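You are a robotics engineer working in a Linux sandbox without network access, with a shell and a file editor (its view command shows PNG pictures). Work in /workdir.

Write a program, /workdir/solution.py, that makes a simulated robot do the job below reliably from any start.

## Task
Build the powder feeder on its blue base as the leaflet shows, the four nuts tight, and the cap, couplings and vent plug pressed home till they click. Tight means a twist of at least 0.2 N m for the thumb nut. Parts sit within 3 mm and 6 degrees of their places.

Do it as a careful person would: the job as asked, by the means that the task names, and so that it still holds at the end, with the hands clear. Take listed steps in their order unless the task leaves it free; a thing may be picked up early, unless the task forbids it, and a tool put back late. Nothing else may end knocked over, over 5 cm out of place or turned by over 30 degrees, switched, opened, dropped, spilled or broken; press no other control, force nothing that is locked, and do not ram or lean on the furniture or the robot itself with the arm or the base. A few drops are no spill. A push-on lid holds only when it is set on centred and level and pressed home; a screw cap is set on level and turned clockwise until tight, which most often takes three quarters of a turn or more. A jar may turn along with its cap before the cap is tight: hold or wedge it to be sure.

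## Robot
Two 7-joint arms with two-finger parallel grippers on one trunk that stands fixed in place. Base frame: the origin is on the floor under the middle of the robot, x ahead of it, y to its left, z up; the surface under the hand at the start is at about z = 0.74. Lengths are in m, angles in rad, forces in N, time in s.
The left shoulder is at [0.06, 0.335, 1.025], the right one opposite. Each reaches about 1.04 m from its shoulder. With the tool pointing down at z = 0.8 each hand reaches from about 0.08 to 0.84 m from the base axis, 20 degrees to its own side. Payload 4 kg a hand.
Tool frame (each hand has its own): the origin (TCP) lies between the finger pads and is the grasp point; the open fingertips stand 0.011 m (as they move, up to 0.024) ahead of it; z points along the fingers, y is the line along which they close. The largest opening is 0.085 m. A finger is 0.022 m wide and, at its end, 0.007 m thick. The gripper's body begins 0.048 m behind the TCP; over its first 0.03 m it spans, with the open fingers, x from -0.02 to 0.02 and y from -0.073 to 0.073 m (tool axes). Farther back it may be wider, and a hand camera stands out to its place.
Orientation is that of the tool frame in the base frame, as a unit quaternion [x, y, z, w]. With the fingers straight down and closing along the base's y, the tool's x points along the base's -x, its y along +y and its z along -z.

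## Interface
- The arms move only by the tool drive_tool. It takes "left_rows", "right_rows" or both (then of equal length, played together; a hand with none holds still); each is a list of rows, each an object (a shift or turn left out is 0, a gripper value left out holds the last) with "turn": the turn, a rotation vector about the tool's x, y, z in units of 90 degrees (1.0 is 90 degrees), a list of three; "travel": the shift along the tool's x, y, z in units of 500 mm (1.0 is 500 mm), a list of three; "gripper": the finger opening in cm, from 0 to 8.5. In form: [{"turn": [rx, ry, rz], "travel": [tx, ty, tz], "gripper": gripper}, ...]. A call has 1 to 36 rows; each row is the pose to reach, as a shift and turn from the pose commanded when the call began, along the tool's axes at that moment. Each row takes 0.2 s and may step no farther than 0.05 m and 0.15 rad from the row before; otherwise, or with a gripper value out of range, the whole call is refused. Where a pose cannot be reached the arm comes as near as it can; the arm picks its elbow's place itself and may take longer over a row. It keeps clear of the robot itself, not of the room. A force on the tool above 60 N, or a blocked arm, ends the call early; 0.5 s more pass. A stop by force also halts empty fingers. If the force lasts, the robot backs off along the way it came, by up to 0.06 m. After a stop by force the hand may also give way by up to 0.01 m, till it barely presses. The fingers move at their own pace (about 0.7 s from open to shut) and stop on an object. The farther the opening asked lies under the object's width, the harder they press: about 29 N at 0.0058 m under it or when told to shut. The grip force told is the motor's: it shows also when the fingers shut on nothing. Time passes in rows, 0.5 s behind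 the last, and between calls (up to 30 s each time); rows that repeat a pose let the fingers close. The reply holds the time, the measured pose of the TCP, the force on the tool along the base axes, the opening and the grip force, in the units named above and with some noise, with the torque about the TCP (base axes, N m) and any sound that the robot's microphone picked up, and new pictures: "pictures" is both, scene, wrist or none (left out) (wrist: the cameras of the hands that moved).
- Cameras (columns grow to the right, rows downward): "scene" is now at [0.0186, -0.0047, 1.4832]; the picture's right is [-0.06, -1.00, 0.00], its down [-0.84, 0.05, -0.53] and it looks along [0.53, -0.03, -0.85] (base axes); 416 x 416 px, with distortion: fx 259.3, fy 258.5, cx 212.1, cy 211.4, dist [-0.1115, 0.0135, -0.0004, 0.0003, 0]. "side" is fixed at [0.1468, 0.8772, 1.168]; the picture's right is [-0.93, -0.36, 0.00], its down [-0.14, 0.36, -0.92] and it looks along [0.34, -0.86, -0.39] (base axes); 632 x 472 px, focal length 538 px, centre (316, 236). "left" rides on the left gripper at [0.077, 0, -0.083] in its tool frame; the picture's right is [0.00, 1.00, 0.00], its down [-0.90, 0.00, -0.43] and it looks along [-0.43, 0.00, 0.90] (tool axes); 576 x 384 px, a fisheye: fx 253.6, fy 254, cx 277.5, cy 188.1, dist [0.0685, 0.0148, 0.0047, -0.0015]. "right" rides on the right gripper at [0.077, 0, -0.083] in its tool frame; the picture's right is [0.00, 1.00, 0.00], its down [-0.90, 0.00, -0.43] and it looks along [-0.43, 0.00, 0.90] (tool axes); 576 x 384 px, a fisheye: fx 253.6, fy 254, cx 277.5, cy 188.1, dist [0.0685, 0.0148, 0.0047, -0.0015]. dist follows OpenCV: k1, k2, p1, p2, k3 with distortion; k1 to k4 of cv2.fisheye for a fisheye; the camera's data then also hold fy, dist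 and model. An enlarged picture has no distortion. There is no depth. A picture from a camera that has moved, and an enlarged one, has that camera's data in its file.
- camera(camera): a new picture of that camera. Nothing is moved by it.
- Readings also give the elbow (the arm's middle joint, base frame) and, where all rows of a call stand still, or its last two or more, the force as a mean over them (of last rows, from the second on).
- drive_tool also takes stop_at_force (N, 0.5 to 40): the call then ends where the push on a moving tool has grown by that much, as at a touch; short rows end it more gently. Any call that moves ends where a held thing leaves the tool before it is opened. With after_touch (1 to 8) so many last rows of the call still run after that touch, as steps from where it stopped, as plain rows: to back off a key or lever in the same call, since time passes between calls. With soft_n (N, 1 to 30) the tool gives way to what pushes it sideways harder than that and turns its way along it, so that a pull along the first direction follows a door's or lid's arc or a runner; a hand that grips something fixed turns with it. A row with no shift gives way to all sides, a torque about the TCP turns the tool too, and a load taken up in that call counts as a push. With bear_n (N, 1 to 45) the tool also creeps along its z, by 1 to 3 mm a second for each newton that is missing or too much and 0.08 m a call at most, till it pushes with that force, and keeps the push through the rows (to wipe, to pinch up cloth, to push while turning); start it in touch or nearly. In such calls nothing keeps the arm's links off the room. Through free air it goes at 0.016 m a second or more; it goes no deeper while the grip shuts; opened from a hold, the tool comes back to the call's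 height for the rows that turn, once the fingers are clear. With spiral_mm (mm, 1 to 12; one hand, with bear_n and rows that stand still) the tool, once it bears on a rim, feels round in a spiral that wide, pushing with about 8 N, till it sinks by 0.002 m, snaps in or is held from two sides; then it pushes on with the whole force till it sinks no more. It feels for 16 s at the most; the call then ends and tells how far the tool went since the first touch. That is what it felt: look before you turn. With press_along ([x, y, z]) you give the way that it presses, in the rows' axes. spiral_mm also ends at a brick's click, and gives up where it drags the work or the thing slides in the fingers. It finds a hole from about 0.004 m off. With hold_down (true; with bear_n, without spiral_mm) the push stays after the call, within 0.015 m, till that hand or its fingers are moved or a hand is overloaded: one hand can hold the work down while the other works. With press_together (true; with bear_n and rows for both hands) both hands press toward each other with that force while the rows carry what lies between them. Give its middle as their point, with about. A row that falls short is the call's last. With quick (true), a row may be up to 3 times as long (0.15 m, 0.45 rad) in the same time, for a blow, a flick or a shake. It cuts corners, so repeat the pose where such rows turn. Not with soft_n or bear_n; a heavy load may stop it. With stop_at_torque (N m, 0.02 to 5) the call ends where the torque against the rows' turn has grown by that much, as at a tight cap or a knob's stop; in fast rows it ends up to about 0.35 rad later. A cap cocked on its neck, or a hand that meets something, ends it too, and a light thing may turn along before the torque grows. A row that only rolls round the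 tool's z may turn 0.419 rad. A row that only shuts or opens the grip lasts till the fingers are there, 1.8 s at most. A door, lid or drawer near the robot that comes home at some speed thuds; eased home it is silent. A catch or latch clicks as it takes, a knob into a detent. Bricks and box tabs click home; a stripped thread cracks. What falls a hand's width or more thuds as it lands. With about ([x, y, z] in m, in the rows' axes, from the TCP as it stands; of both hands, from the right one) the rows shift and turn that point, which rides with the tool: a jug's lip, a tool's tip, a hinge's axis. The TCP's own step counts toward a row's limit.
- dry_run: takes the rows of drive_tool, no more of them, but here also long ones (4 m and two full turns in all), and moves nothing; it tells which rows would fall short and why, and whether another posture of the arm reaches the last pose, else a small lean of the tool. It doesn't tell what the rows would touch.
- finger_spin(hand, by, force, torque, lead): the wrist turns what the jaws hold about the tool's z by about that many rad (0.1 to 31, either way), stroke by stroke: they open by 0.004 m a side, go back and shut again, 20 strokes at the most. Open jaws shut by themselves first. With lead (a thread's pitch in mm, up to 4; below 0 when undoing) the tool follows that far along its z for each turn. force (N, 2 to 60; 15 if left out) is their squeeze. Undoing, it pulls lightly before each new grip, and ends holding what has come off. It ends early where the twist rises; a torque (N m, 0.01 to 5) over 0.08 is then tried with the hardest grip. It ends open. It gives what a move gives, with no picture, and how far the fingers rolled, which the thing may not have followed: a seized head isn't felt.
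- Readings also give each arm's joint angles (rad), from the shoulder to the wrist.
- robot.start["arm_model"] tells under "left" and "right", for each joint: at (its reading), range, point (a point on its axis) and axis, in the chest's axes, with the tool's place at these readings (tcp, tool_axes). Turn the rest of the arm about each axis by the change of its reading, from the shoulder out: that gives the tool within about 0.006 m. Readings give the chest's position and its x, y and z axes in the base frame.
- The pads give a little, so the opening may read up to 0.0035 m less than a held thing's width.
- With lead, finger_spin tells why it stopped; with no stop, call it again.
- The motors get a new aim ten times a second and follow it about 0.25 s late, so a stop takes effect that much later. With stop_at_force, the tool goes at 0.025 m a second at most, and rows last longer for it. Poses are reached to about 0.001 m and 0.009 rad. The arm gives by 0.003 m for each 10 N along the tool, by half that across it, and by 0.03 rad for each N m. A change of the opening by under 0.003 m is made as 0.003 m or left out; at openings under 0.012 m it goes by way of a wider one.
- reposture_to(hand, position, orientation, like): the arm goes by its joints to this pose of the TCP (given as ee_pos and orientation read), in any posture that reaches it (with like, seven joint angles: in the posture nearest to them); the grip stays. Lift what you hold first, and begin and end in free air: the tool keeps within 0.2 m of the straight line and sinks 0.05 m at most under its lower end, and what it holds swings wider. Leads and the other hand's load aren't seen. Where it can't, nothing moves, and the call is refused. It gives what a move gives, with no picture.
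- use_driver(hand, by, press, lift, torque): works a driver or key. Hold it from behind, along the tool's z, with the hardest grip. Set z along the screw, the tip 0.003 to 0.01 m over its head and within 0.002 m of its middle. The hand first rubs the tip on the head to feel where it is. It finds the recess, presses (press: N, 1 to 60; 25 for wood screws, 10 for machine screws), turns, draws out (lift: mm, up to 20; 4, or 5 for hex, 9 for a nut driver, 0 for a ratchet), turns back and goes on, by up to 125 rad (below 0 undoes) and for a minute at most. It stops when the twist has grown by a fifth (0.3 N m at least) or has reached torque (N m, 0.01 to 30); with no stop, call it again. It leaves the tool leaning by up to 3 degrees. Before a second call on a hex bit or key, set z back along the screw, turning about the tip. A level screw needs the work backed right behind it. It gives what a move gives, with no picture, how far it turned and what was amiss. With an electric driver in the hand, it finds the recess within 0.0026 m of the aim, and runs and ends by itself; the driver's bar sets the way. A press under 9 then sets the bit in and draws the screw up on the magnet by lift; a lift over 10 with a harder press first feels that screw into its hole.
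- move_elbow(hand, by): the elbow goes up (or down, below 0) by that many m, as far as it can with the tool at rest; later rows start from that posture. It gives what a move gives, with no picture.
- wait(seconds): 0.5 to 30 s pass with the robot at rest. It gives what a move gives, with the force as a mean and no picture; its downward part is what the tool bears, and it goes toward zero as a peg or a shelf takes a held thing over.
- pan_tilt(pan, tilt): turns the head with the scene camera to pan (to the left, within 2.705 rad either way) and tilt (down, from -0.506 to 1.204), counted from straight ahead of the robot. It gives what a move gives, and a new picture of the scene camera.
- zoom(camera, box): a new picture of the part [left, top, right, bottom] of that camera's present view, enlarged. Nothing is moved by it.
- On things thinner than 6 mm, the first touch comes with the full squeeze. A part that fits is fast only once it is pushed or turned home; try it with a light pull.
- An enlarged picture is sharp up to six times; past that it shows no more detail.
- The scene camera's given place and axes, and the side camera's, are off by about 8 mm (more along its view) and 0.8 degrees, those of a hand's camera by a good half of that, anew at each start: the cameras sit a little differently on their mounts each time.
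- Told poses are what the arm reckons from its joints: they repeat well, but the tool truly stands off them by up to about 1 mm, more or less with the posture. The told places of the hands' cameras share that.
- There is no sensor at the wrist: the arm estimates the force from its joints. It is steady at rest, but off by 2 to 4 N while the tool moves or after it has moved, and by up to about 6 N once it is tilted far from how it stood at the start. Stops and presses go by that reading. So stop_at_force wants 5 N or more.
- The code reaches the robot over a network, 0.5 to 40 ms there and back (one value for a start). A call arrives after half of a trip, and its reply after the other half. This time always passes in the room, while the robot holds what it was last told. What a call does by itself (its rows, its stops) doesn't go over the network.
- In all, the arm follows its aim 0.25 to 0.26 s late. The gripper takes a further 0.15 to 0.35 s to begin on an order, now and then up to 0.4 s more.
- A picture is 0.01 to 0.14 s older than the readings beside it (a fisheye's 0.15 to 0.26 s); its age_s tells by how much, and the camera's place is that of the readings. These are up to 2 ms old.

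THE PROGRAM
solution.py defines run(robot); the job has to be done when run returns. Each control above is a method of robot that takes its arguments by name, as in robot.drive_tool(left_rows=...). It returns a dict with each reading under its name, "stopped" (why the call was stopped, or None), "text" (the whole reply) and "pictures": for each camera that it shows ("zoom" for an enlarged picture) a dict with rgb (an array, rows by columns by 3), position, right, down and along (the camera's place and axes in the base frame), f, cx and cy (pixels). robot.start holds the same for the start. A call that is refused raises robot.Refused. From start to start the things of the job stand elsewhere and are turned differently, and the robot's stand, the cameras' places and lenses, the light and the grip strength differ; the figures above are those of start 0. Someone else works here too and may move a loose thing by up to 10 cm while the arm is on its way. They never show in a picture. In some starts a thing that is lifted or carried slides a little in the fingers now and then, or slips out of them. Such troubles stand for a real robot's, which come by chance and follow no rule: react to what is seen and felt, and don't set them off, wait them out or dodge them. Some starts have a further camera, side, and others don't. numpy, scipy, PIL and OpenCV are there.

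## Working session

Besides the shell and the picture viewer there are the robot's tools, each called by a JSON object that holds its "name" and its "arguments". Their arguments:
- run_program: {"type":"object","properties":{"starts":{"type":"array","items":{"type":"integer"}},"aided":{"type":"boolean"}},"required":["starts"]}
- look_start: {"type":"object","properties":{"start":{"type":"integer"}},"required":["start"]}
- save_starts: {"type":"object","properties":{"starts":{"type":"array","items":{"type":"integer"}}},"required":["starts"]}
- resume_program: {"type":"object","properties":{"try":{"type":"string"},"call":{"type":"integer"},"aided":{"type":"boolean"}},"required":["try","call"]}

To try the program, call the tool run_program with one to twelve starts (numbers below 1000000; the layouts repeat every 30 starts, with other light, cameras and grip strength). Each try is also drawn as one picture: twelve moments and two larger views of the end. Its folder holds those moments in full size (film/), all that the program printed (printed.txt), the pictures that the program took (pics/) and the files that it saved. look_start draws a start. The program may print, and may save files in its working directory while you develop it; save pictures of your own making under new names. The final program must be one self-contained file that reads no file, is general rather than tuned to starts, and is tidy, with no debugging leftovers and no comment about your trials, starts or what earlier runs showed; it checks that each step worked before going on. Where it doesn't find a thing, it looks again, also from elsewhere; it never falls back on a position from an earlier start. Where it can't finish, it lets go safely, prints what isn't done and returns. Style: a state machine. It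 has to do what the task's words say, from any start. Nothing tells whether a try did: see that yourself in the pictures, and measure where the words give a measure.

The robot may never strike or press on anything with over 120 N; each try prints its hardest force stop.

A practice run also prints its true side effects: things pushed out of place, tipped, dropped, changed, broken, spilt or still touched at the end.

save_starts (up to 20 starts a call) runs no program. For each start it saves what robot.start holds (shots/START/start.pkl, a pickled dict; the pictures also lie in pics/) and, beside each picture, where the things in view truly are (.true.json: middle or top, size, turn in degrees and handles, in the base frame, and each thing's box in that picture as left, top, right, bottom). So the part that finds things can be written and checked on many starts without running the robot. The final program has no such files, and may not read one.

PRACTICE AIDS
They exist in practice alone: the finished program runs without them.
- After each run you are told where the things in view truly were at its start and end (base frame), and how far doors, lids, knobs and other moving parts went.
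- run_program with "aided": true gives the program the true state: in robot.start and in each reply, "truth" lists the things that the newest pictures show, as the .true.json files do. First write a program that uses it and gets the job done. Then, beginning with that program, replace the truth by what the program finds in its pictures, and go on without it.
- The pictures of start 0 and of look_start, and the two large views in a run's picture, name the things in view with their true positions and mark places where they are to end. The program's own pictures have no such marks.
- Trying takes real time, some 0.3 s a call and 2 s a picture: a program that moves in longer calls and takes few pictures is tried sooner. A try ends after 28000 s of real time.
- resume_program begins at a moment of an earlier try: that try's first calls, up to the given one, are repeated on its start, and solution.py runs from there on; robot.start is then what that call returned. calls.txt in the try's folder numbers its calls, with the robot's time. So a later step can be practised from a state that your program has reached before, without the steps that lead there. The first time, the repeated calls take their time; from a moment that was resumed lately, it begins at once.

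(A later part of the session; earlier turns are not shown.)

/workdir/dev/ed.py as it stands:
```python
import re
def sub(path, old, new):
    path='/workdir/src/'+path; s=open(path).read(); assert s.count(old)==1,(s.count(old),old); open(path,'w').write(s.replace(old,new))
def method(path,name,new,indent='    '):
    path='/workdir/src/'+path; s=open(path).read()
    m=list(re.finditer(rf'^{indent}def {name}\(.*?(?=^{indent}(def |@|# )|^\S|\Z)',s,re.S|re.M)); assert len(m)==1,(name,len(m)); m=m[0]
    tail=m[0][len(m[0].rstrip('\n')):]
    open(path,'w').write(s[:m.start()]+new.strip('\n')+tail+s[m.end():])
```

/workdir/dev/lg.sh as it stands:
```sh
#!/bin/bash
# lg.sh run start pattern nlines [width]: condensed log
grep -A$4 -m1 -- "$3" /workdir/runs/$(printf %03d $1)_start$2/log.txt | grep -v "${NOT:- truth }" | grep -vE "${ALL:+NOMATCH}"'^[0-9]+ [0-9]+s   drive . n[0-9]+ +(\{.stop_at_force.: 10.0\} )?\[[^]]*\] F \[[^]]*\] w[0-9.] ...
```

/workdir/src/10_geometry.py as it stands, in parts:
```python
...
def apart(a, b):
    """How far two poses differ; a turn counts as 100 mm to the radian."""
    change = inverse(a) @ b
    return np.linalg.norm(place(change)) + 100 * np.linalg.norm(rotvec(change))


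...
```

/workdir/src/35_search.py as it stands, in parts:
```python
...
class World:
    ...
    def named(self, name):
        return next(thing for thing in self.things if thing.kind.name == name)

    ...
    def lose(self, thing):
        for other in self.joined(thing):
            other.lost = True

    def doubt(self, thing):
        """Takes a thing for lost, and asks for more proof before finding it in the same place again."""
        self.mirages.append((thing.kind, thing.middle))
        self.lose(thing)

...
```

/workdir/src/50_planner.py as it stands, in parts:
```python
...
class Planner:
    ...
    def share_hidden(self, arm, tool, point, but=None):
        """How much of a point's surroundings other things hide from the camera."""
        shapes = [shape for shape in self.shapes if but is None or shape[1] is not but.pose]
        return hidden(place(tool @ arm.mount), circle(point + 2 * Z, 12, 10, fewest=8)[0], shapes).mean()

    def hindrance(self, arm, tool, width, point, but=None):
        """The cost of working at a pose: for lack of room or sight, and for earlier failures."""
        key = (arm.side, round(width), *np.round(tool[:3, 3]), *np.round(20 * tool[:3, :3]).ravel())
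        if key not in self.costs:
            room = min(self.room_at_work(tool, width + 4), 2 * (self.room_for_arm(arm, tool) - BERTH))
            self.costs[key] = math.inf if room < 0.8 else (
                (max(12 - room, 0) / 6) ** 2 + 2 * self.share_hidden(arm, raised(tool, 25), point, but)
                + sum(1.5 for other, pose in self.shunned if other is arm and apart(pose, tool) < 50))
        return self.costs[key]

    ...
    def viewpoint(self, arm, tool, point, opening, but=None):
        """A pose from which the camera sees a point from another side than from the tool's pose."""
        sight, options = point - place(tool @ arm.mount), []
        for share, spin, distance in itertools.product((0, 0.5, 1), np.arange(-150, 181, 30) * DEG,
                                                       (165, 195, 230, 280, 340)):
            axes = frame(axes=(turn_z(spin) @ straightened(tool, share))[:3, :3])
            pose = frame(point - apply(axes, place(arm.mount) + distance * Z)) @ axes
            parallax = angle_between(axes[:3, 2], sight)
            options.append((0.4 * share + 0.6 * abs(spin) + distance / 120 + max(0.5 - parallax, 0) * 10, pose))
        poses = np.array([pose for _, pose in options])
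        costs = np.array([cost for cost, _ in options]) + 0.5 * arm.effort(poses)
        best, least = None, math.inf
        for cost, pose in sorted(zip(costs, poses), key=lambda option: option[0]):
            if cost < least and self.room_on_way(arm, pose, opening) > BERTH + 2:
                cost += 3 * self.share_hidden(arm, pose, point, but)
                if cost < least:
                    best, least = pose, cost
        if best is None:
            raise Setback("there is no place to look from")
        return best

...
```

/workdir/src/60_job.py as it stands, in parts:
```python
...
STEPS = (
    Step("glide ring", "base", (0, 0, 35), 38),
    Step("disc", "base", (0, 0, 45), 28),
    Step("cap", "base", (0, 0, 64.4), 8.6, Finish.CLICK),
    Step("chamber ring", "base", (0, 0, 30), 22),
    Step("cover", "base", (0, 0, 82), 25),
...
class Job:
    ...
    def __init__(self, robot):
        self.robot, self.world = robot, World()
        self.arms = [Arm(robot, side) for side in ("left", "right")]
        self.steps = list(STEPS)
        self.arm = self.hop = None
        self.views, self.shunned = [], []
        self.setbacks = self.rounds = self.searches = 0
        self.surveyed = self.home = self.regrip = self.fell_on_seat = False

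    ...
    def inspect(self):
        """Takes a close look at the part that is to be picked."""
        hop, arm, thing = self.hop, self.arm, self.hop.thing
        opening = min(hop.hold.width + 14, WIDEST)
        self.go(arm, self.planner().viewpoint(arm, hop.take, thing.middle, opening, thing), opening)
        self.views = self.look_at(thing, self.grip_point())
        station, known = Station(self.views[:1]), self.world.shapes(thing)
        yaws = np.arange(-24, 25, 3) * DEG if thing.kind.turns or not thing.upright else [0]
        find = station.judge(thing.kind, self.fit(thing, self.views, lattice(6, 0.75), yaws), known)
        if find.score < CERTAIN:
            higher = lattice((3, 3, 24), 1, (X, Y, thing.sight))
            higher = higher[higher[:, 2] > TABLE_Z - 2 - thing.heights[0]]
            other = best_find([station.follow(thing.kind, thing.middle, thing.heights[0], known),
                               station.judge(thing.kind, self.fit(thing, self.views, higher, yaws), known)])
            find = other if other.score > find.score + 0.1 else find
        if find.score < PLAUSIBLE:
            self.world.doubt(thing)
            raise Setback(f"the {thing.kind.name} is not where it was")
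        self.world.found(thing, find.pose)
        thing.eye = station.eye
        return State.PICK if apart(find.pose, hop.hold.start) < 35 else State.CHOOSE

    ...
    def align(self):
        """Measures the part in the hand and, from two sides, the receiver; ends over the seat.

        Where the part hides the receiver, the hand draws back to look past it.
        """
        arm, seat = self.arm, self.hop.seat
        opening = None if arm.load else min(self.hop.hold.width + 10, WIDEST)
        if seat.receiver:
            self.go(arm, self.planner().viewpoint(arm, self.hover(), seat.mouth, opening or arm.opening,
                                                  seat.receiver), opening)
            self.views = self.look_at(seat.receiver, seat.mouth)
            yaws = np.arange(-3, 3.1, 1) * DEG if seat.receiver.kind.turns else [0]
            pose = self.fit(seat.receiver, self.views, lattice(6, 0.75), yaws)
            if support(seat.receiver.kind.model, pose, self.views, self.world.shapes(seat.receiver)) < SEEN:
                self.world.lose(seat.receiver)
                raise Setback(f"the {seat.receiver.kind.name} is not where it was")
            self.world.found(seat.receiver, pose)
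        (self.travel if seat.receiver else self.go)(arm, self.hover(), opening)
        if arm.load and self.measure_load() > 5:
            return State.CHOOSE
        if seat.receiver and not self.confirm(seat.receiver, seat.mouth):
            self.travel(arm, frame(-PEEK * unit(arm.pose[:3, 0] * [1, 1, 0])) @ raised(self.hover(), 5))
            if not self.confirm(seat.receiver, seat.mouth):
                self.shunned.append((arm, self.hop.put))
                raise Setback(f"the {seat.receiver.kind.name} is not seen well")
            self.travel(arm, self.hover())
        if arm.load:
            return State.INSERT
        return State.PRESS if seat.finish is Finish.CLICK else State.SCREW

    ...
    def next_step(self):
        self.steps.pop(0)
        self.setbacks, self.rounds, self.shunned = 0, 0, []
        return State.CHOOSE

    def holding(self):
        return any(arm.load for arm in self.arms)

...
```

```bash
cd /workdir; NOT='truth thumb' ALL=1 dev/lg.sh 20 41 ">> vent" 70 170; cat /tmp/p1.txt /tmp/p2.txt | grep -c built
```

```text
90 88s >> vent plug l PARK rack c4.8 hc0.7 w18 | d548 t-30 s0.32 room 24 | d660 t60 s0.34 room 25
91 124s drive l n23 [ 348.8 -155.8 876.6] F [0.7 1. 0.4] w32.1 g0 
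92 126s drive l n3 [ 314.6 -238.1 857.3] F [-0.7 1.1 -1.3] w32.1 g0 
93 127s drive l n3 [ 314. -238.2 934.5] F [-0.8 1.3 -0.9] w32.1 g0 
94 130s repos l n0 [ 315.5 -238.3 935.2] F [-1.3 1.9 -1.3] w32.1 g0 
95 132s drive l n3 [ 314.9 -238.6 857.3] F [-1.5 1.3 -1.8] w32.1 g0 
97 133s inspect vent plug sup 0.92 [ 300.77 -237.22 749.02] z-axis[-56.86 7.07] yaw -7.0 eye 171 pts 283
98 134s drive l n1 {'pictures': 'wrist'} [ 307.1 -237.6 851.1] F [0. 2.3 0. ] w32.1 g0 
99 135s drive l n1 {'pictures': 'wrist'} [ 300.8 -236.9 846.5] F [-0.4 2. -0.4] w32.1 g0 
100 135s drive l n1 {'pictures': 'wrist'} [ 293.6 -236.5 840.1] F [-0.2 2.4 1. ] w32.1 g0 
101 136s drive l n1 {'pictures': 'wrist'} [ 286.3 -236. 834.9] F [ 0.4 1.4 -0.3] w32.1 g0 
102 137s drive l n1 {'pictures': 'wrist'} [ 280.1 -234.2 829.1] F [-0.4 1.5 1. ] w32.1 g0 
103 138s drive l n1 {'pictures': 'wrist'} [ 272.2 -233.3 823.6] F [-0.5 2.6 -0.2] w32.1 g0 
104 138s drive l n1 {'pictures': 'wrist'} [ 272. -233.6 823.6] F [-0.4 2.3 -0.5] w32.1 g0 
105 139s drive l n1 {'pictures': 'wrist'} [ 272. -233.8 815.4] F [-0.6 0.2 -0.3] w32.1 g0 
106 140s drive l n1 {'pictures': 'wrist'} [ 272. -234.1 806.6] F [0.6 2.4 0.4] w32.1 g0 
107 140s drive l n1 {'pictures': 'wrist'} [ 272.4 -233.3 798.2] F [ 0.1 0.8 -0.7] w32.1 g0 
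109 142s confirm vent plug sup 0.95 [ 300.87 -237.2 748.81] z-axis[-56.84 7.18] yaw -7.2 eye 161 pts 307
110 142s drive l n1 {'pictures': 'wrist', 'stop_at_force': 10.0} [ 272.8 -233.2 795.1] F [-1.1 1.6 -0.6] w32.1 g0 
111 143s drive l n1 {'pictures': 'wrist', 'stop_at_force': 10.0} [ 272.5 -234.3 793.2] F [-0.7 2.5 0.7] w32.1 g0 
112 144s drive l n1 {'pictures': 'wrist', 'stop_at_force': 10.0} [ 272.7 -233.5 789.7] F [-0.6 1.6 0.2] w32.1 g0 
113 145s drive l n1 {'pictures': 'wrist', 'stop_at_force': 10.0} [ 271.5 -233.3 787.2] F [-0.6 1.9 -1.1] w32.1 g0 
114 146s drive l n1 {'pictures': 'wrist', 'stop_at_force': 10.0} [ 271.9 -233.3 783.9] F [-0.1 1. -0.3] w32.1 g0 
115 146s drive l n1 {'pictures': 'wrist', 'stop_at_force': 10.0} [ 271.7 -233.4 781.8] F [0.7 1.5 1. ] w32.1 g0 
116 147s drive l n1 {'pictures': 'wrist', 'stop_at_force': 10.0} [ 271.8 -233.3 779.5] F [-0.4 1.8 1. ] w32.1 g0 
117 148s drive l n1 {'pictures': 'wrist', 'stop_at_force': 10.0} [ 272. -234.1 776. ] F [-0.7 1.3 1.2] w32.1 g0 
118 148s drive l n1 {'pictures': 'wrist', 'stop_at_force': 10.0} [ 272.1 -233.2 773.6] F [-0.4 1.8 0. ] w32.1 g0 
119 149s drive l n1 {'pictures': 'wrist', 'stop_at_force': 10.0} [ 271.6 -233.9 771.1] F [-0.5 2.2 -0.3] w32.1 g0 
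120 150s drive l n1 {'pictures': 'wrist', 'stop_at_force': 10.0} [ 273. -233.4 767.6] F [-1.5 1.8 -0.5] w32.1 g0 
120 150s sink left -0.2 xy [0.61 0.2 ] rot [-0.21 0.21 0.22]
121 151s drive l n1 [ 272.9 -233.5 767.8] F [-1.4 1.9 -0.4] w18.1 g42 
123 152s load [-0.05 0.09 -0.26] [-0.03 -0.26 -0.32]
124 153s drive l n1 {'pictures': 'wrist'} [ 272.7 -233.4 772.9] F [ 0. 1. -1.] w18.1 g43 
125 154s drive l n1 {'pictures': 'wrist'} [ 272.8 -233.2 778.9] F [ 0.1 1.1 -1.6] w18.1 g43 
126 155s drive l n1 {'pictures': 'wrist'} [ 273. -233.1 784.4] F [0. 2.7 0.1] w18.1 g43 
127 156s drive l n1 {'pictures': 'wrist'} [ 273.1 -233.2 791.2] F [ 0.2 1.3 -0.7] w18.1 g43 
128 157s drive l n1 {'pictures': 'wrist'} [ 272.8 -232.7 796.3] F [-0.6 1.5 -0.4] w18.1 g43 
129 157s drive l n1 {'pictures': 'wrist'} [ 272.6 -233.8 803.3] F [ 0.5 1.3 -1. ] w18.1 g42 
130 162s drive l n20 [ 387.1 -294.5 821.3] F [-1.6 1. -0.7] w18.1 g43 
133 163s align rack sup 0.90 [ 504.89 -312.43 740.27] z-axis[0. 0.] yaw -0.0 eye 218 pts 518
134 168s drive l n16 [ 478.2 -361.7 806.5] F [ 0.8 -1.8 -1.6] w18.1 g42 
136 169s load [-0.01 -0.02 -0. ] [0. 0.03 0. ]
138 169s confirm rack sup 0.86 [ 504.96 -312.31 740.14] z-axis[0. 0.] yaw -0.0 eye 176 pts 158
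139 170s drive l n3 sf [ 478.3 -361.7 798.6] F [-0.6 -0.1 -1.1] w18.1 g43 
140 171s drive l n1 sf [ 477.8 -361.6 796.4] F [ 0.6 -0.8 -0.6] w18.1 g43 
141 172s drive l n1 sf [ 477.8 -362. 793.2] F [-0.4 -0.3 -0.3] w18.1 g43 
142 173s drive l n3 sf [ 477.9 -362. 785.6] F [ 0.7 -0.1 0.1] w18.1 g43 
142 173s sink left -1.5 xy [ 0.11 -0. ] rot [ 0.1 0.03 -0.07]
143 174s drive l n1 [ 477.8 -362. 785.5] F [0.6 0. 0.2] w32.4 g0 
144 175s drive l n3 [ 477.6 -362. 817.6] F [-0.4 -0.8 -2.3] w32.4 g0 
145 183s drive l n31 [ 418. 599.7 1026.5] F [-0.1 -0.1 -0.5] w32.4 g0 
146 184s drive l n1 [ 420. 600.1 1029.8] F [-1. -0.2 -1.7] w32.4 g0 
147 185s drive r n1 [ 419.7 -600. 1029.9] F [ 0.6 -0.1 0.2] w85.3 g0 
10
```

```bash
cd /workdir; grep -E "^86[1-9] .*drive" runs/019_start41/log.txt | cut -c1-200; grep -E "^86[1-9]:" runs/019_start41/calls.txt;  grep -E "^(9[1-8]|107) .*(drive|repos)" runs/020_start41/log.txt | sed -e "s/{[^}]*}//"| cut -c1-200; grep -B8 -A2 -h "has moved\|not where it was" runs/017_*/log.txt | grep -E "SETBACK|drive|sup|heard" | sed -e "s/{[^}]*}//; s/ j \[[^]]*\]//"| cut -c1-150 | head -40
```

```text
861 1730s   drive r n15  [ 421.5 -600.4 1031. ] F [ 1.5 -0.3 -1.8] w70.5 g0 j [-0.4  0.4  0.4  1.5 -0.2  1.3  0.3] 
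862 1736s   drive l n22  [343.4 -13.8 903.3] F [-0.7  0.3 -0.7] w32.4 g0 j [ 0.4  0.6 -1.   2.   1.1  1.   0.3] 
863 1738s   drive l n9  [ 315.1 -238.5  856.1] F [-1.2  2.8  0.4] w32.4 g0 j [ 0.9  1.  -0.9  1.4  1.3  1.3  1.2] 
866 1741s   drive l n3  [ 272.1 -234.5  797.8] F [-0.8  2.6  0.7] w32.4 g0 j [ 1.   1.1 -0.8  1.4  1.4  1.3  1. ] heard: thud, thud, thud
869 1744s   drive l n3  [ 272.2 -234.9  827.2] F [-0.5  2.3  0.2] w32.4 g0 j [ 1.   1.  -0.9  1.4  1.4  1.3  1. ] 
91 124s   drive l n23  [ 348.8 -155.8  876.6] F [0.7 1.  0.4] w32.1 g0 j [ 0.7  0.9 -1.1  1.6  1.4  1.3  0.7] 
92 126s   drive l n3  [ 314.6 -238.1  857.3] F [-0.7  1.1 -1.3] w32.1 g0 j [ 0.9  1.1 -1.   1.4  1.4  1.4  1.1] 
93 127s   drive l n3  [ 314.  -238.2  934.5] F [-0.8  1.3 -0.9] w32.1 g0 j [ 0.9  1.  -1.1  1.3  1.4  1.5  1.3] 
94 130s   repos l n0  [ 315.5 -238.3  935.2] F [-1.3  1.9 -1.3] w32.1 g0 j [ 1.2  0.7 -0.4  1.3  0.9  1.1  1.5] 
95 132s   drive l n3  [ 314.9 -238.6  857.3] F [-1.5  1.3 -1.8] w32.1 g0 j [ 1.2  0.8 -0.3  1.4  0.9  1.   1.3] 
98 134s   drive l n1  [ 307.1 -237.6  851.1] F [0.  2.3 0. ] w32.1 g0 j [ 1.2  0.8 -0.3  1.4  0.9  1.   1.3] 
107 140s   drive l n1  [ 272.4 -233.3  798.2] F [ 0.1  0.8 -0.7] w32.1 g0 j [ 1.3  0.9 -0.3  1.5  1.   0.9  1.1] 
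73 93s   drive l n10  [ 299.5  559.8 1060.3] F [ 0.4 -2.1 -0.6] w85.2 g0 
74 97s   drive r n20  [ 375.2 -332.2  862.6] F [-1.5 -1.   0.9] w29.9 g0 
76 98s  inspect yellow coupling sup 0.52 [ 381.71 -357.28  747.27] z-axis[-9.76 56.46] yaw -80.1 eye 180
76 98s !!! SETBACK INSPECT yellow coupling the yellow coupling is not where it was
77 100s   drive r n3  [ 375.1 -332.4  892.7] F [-0.7  0.5 -1.5] w29.9 g0 
78 104s   drive r n16  [ 337.8 -337.1 1050. ] F [-0.1 -0.7 -1.6] w85.2 g0 
84 111s   drive r n16  [ 377.  -335.1  862.8] F [-0.4  0.2  1.9] w30.4 g0 
86 112s  inspect yellow coupling sup 0.53 [ 382.03 -356.45  747.89] z-axis[-12.66  55.88] yaw 102.7 eye 177
86 112s !!! SETBACK INSPECT yellow coupling the yellow coupling is not where it was
87 114s   drive r n3  [ 376.9 -335.2  893.8] F [-1.1 -0.7 -1.4] w30.4 g0 
88 118s   drive r n16  [ 339.1 -339.3 1050.1] F [-0.5 -0.7  0.1] w84.8 g0 
94 125s   drive r n16  [ 376.8 -334.9  862.9] F [-1.1 -0.5  1.7] w29.9 g0 
96 126s  inspect yellow coupling sup 0.52 [ 382.75 -356.    748.11] z-axis[-15.47  55.17] yaw 105.7 eye 177
96 126s !!! SETBACK INSPECT yellow coupling the yellow coupling is not where it was
97 128s   drive r n3  [ 377.  -334.5  892.9] F [-1.2 -0.5 -0.1] w29.9 g0 
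98 132s   drive r n16  [ 338.3 -340.  1050.1] F [ 0.7  0.4 -0.4] w85.2 g0 
104 139s   drive r n16  [ 377.1 -334.6  863.1] F [-1.1 -0.3  1.6] w29.9 g0 
106 140s  inspect yellow coupling sup 0.53 [ 381.46 -356.49  747.94] z-axis[-10.99  56.23] yaw 100.9 eye 177
106 140s !!! SETBACK INSPECT yellow coupling the yellow coupling is not where it was
107 142s   drive r n3  [ 376.8 -334.7  893.2] F [-0.7 -1.1 -0.7] w29.9 g0 
108 146s   drive r n16  [ 339.4 -339.1 1049.5] F [-0.7 -0.6 -0.7] w85.2 g0 
114 153s   drive r n16  [ 377.5 -335.   863. ] F [-0.8 -0.2  1.2] w30.4 g0 
116 154s  inspect yellow coupling sup 0.56 [ 381.95 -356.2   747.69] z-axis[-12.31  55.96] yaw -77.5 eye 177
116 154s !!! SETBACK INSPECT yellow coupling the yellow coupling is not where it was
117 156s   drive r n3  [ 377.5 -335.   893. ] F [-1.3 -0.3 -0.2] w30.4 g0 
118 159s   drive r n16  [ 338.2 -338.7 1050.4] F [0.1 0.9 0. ] w85.2 g0 
124 167s   drive r n16  [ 376.9 -336.   862.7] F [-1.9  0.5  2.2] w29.9 g0 
126 168s  inspect yellow coupling sup 0.52 [ 382.7  -355.48  748.08] z-axis[-14.71  55.37] yaw 104.2 eye 176
126 168s !!! SETBACK INSPECT yellow coupling the yellow coupling is not where it was
127 169s   drive r n3  [ 377.  -336.1  893. ] F [-0.6  0.1 -1.4] w29.9 g0 
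128 173s   drive r n16  [ 338.3 -340.  1050. ] F [-0.4  0.9 -0.1] w84.8 g0 
134 180s   drive r n16  [ 377.6 -334.7  863. ] F [-0.5  0.7  1.3] w29.9 g0 
136 181s  inspect yellow coupling sup 0.46 [ 383.76 -356.05  747.4 ] z-axis[-18.69  54.16] yaw -68.6 eye 178
136 181s !!! SETBACK INSPECT yellow coupling the yellow coupling is not where it was
137 183s   drive r n3  [ 377.6 -334.9  893.5] F [ 0.  -0.2 -1.5] w30.4 g0 
138 187s   drive r n16  [ 338.3 -340.1 1050.3] F [ 0.7  0.1 -0.8] w85.2 g0 
144 194s   drive r n16  [ 376.8 -335.1  863. ] F [-1.3 -0.7  2.1] w29.6 g0 
146 195s  inspect yellow coupling sup 0.54 [ 381.76 -356.28  748.06] z-axis[-10.6  56.3] yaw 100.7 eye 177
146 195s !!! SETBACK INSPECT yellow coupling the yellow coupling is not where it was
147 197s   drive r n3  [ 376.4 -334.3  893. ] F [-0.9  0.8 -1.7] w29.6 g0 
```

```bash
cd /workdir; python - <<'E'
exec(open('/workdir/dev/ed.py').read())
P='50_planner.py'; J='60_job.py'
sub(P,'''    def hindrance(self, arm, tool, width, point, but=None):''','''    def dislike(self, arm, tool):
        """The cost of a pose at which the arm has failed before."""
        return sum(1.5 for other, pose in self.shunned if other is arm and apart(pose, tool) < 50)

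    def hindrance(self, arm, tool, width, point, but=None):''')
sub(P,'''                + sum(1.5 for other, pose in self.shunned if other is arm and apart(pose, tool) < 50))''','''                + self.dislike(arm, tool))''')
sub(P,'''                cost += 3 * self.share_hidden(arm, pose, point, but)
''','''                cost += 3 * self.share_hidden(arm, pose, point, but) + self.dislike(arm, pose)
''')
sub(J,'''            self.world.doubt(thing)
            raise''','''            self.shunned.append((arm, arm.pose))
            self.world.doubt(thing)
            raise''')
sub(J,'''                self.world.lose(seat.receiver)
''','''                self.shunned.append((arm, arm.pose))
                self.miss_receiver(seat.receiver)
''')
sub(J,'''    def holding(self):''','''    def miss_receiver(self, receiver):
        """At first the whole feeder is looked for. If that does not help, the receiver has come off it."""
        self.misses += 1
        if self.misses < 3 or not receiver.fitted or receiver is self.world.feeder:
            return self.world.lose(receiver)
        self.steps = list(itertools.dropwhile(lambda step: step.part != receiver.kind.name, STEPS))
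        for thing in (self.world.named(step.part) for step in self.steps):
            thing.lost, thing.fitted = thing.lost or thing.fitted, False
        self.misses = 0

    def holding(self):''')
sub(J,'self.setbacks = self.rounds = self.searches = 0','self.setbacks = self.rounds = self.searches = self.misses = 0')
sub(J,'self.setbacks, self.rounds, self.shunned = 0, 0, []','self.setbacks, self.rounds, self.misses, self.shunned = 0, 0, 0, []')
E
cat /tmp/p1.txt /tmp/p2.txt | tail -5; (timeout 1500 python dev/t_plan.py q 5 6 7 8 9 10 11 12 > /tmp/p1.txt 2>&1 &) ; timeout 570 python dev/t_plan.py q 19 20 21 22 23 25 > /tmp/p2.txt 2>&1; cat /tmp/p1.txt /tmp/p2.txt
```

```text
== 18
  green coupling  r PARK         c8.1 hc0.1 w16 | d436 t-18 s0.00 room 25 | d559 t-18 s0.00 room 21
  vent plug       r PARK         c7.7 hc0.0 w18 | d506 t10 s0.42 room 15 | d618 t10 s0.05 room 25
The feeder is built.
   hops 30 cpu 145 sim 868
== 5
  nut             l SCREW        c4.7 hc0.0 w28 | d529 t0 s0.13 room 2 | d585 t0 s0.00 room 12
  vent plug       r PARK         c9.8 hc0.0 w18 | d591 t10 s0.14 room 4 | d532 t10 s0.13 room 25
The feeder is built.
   hops 29 cpu 117 sim 773
== 6
  yellow coupling l PARK    rack c7.1 hc0.6 w16 | d536 t-37 s0.69 room 25 | d670 t53 s0.59 room 25
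The feeder is built.
   hops 27 cpu 61 sim 755
== 19
  yellow coupling l PARK         c8.3 hc0.0 w16 | d649 t-10 s0.06 room 10 | d549 t-10 s0.00 room 15
  green coupling  r PARK    rack c6.6 hc0.4 w16 | d584 t-30 s0.00 room 20 | d624 t60 s0.75 room 25
The feeder is built.
   hops 28 cpu 80 sim 740
== 20
  yellow coupling r PARK         c13.5 hc2.3 w31 | d599 t-0 s0.00 room 4 | d453 t-0 s0.45 room 25
  green coupling  l PARK    rack c6.7 hc0.2 w16 | d640 t-25 s0.69 room 25 | d673 t65 s0.50 room 25
  vent plug       r PARK         c9.6 hc2.0 w22 | d503 t-10 s0.18 room 24 | d508 t-10 s0.00 room 14
The feeder is built.
   hops 29 cpu 124 sim 800
== 21
The feeder is built.
   hops 27 cpu 45 sim 741
== 22
Setback in choose: there is no grip for the part
Traceback (most recent call last):
  File "/workdir/dev/t_plan.py", line 59, in <module>
    t0=time.time(); T[0]=0; print('==',S); JOB=J(Fake()); JOB.run(); print('   hops',JOB.n,'cpu %.0f'%(time.time()-t0),'sim %.0f'%T[0],flush=True)
                                                          ~~~~~~~^^
  File "/workdir/src/60_job.py", line 92, in run
    state = getattr(self, state.name.lower())()
  File "/workdir/src/60_job.py", line 161, in search
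    if views := self.visit(spot):
                ~~~~~~~~~~^^^^^^
  File "/workdir/src/60_job.py", line 525, in visit
    for view in self.arm.look((spot[0] + dx, spot[1] + dy, TABLE_Z), 140)]
                ~~~~~~~~~~~~~^^^^^^^^^^^^^^^^^^^^^^^^^^^^^^^^^^^^^^^^^^^^
  File "/workdir/src/40_arm.py", line 208, in look
    self.note(self.robot.wait(seconds=0.5))
              ^^^^^^^^^^^^^^^
AttributeError: 'Fake' object has no attribute 'wait'
```

```bash
cd /workdir; cat /tmp/p1.txt | tail -40; wc -l src/*; ls runs | tail -20
```

```text
== 5
  nut             l SCREW        c4.7 hc0.0 w28 | d529 t0 s0.13 room 2 | d585 t0 s0.00 room 12
  vent plug       r PARK         c9.8 hc0.0 w18 | d591 t10 s0.14 room 4 | d532 t10 s0.13 room 25
The feeder is built.
   hops 29 cpu 117 sim 773
== 6
  yellow coupling l PARK    rack c7.1 hc0.6 w16 | d536 t-37 s0.69 room 25 | d670 t53 s0.59 room 25
The feeder is built.
   hops 27 cpu 61 sim 755
== 7
  yellow coupling r PARK         c7.9 hc0.0 w16 | d659 t10 s0.00 room 16 | d620 t10 s0.04 room 25
  green coupling  l PARK    rack c7.8 hc0.6 w16 | d458 t-37 s0.35 room 2 | d673 t53 s0.18 room 25
  vent plug       r PARK         c9.0 hc0.2 w18 | d366 t-30 s0.16 room 25 | d608 t-30 s0.13 room 11
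The feeder is built.
   hops 29 cpu 118 sim 798
   298 src/10_geometry.py
   131 src/20_models.py
    91 src/25_parts.py
   305 src/30_vision.py
   418 src/35_search.py
   253 src/40_arm.py
   356 src/50_planner.py
   601 src/60_job.py
  2453 total
017_start5
017_start6
017_start7
018_start2
018_start25
018_start3
018_start6
019_start31
019_start32
019_start33
019_start34
019_start35
019_start36
019_start37
019_start38
019_start41
019_start42
019_start44
019_start51
020_start41
```

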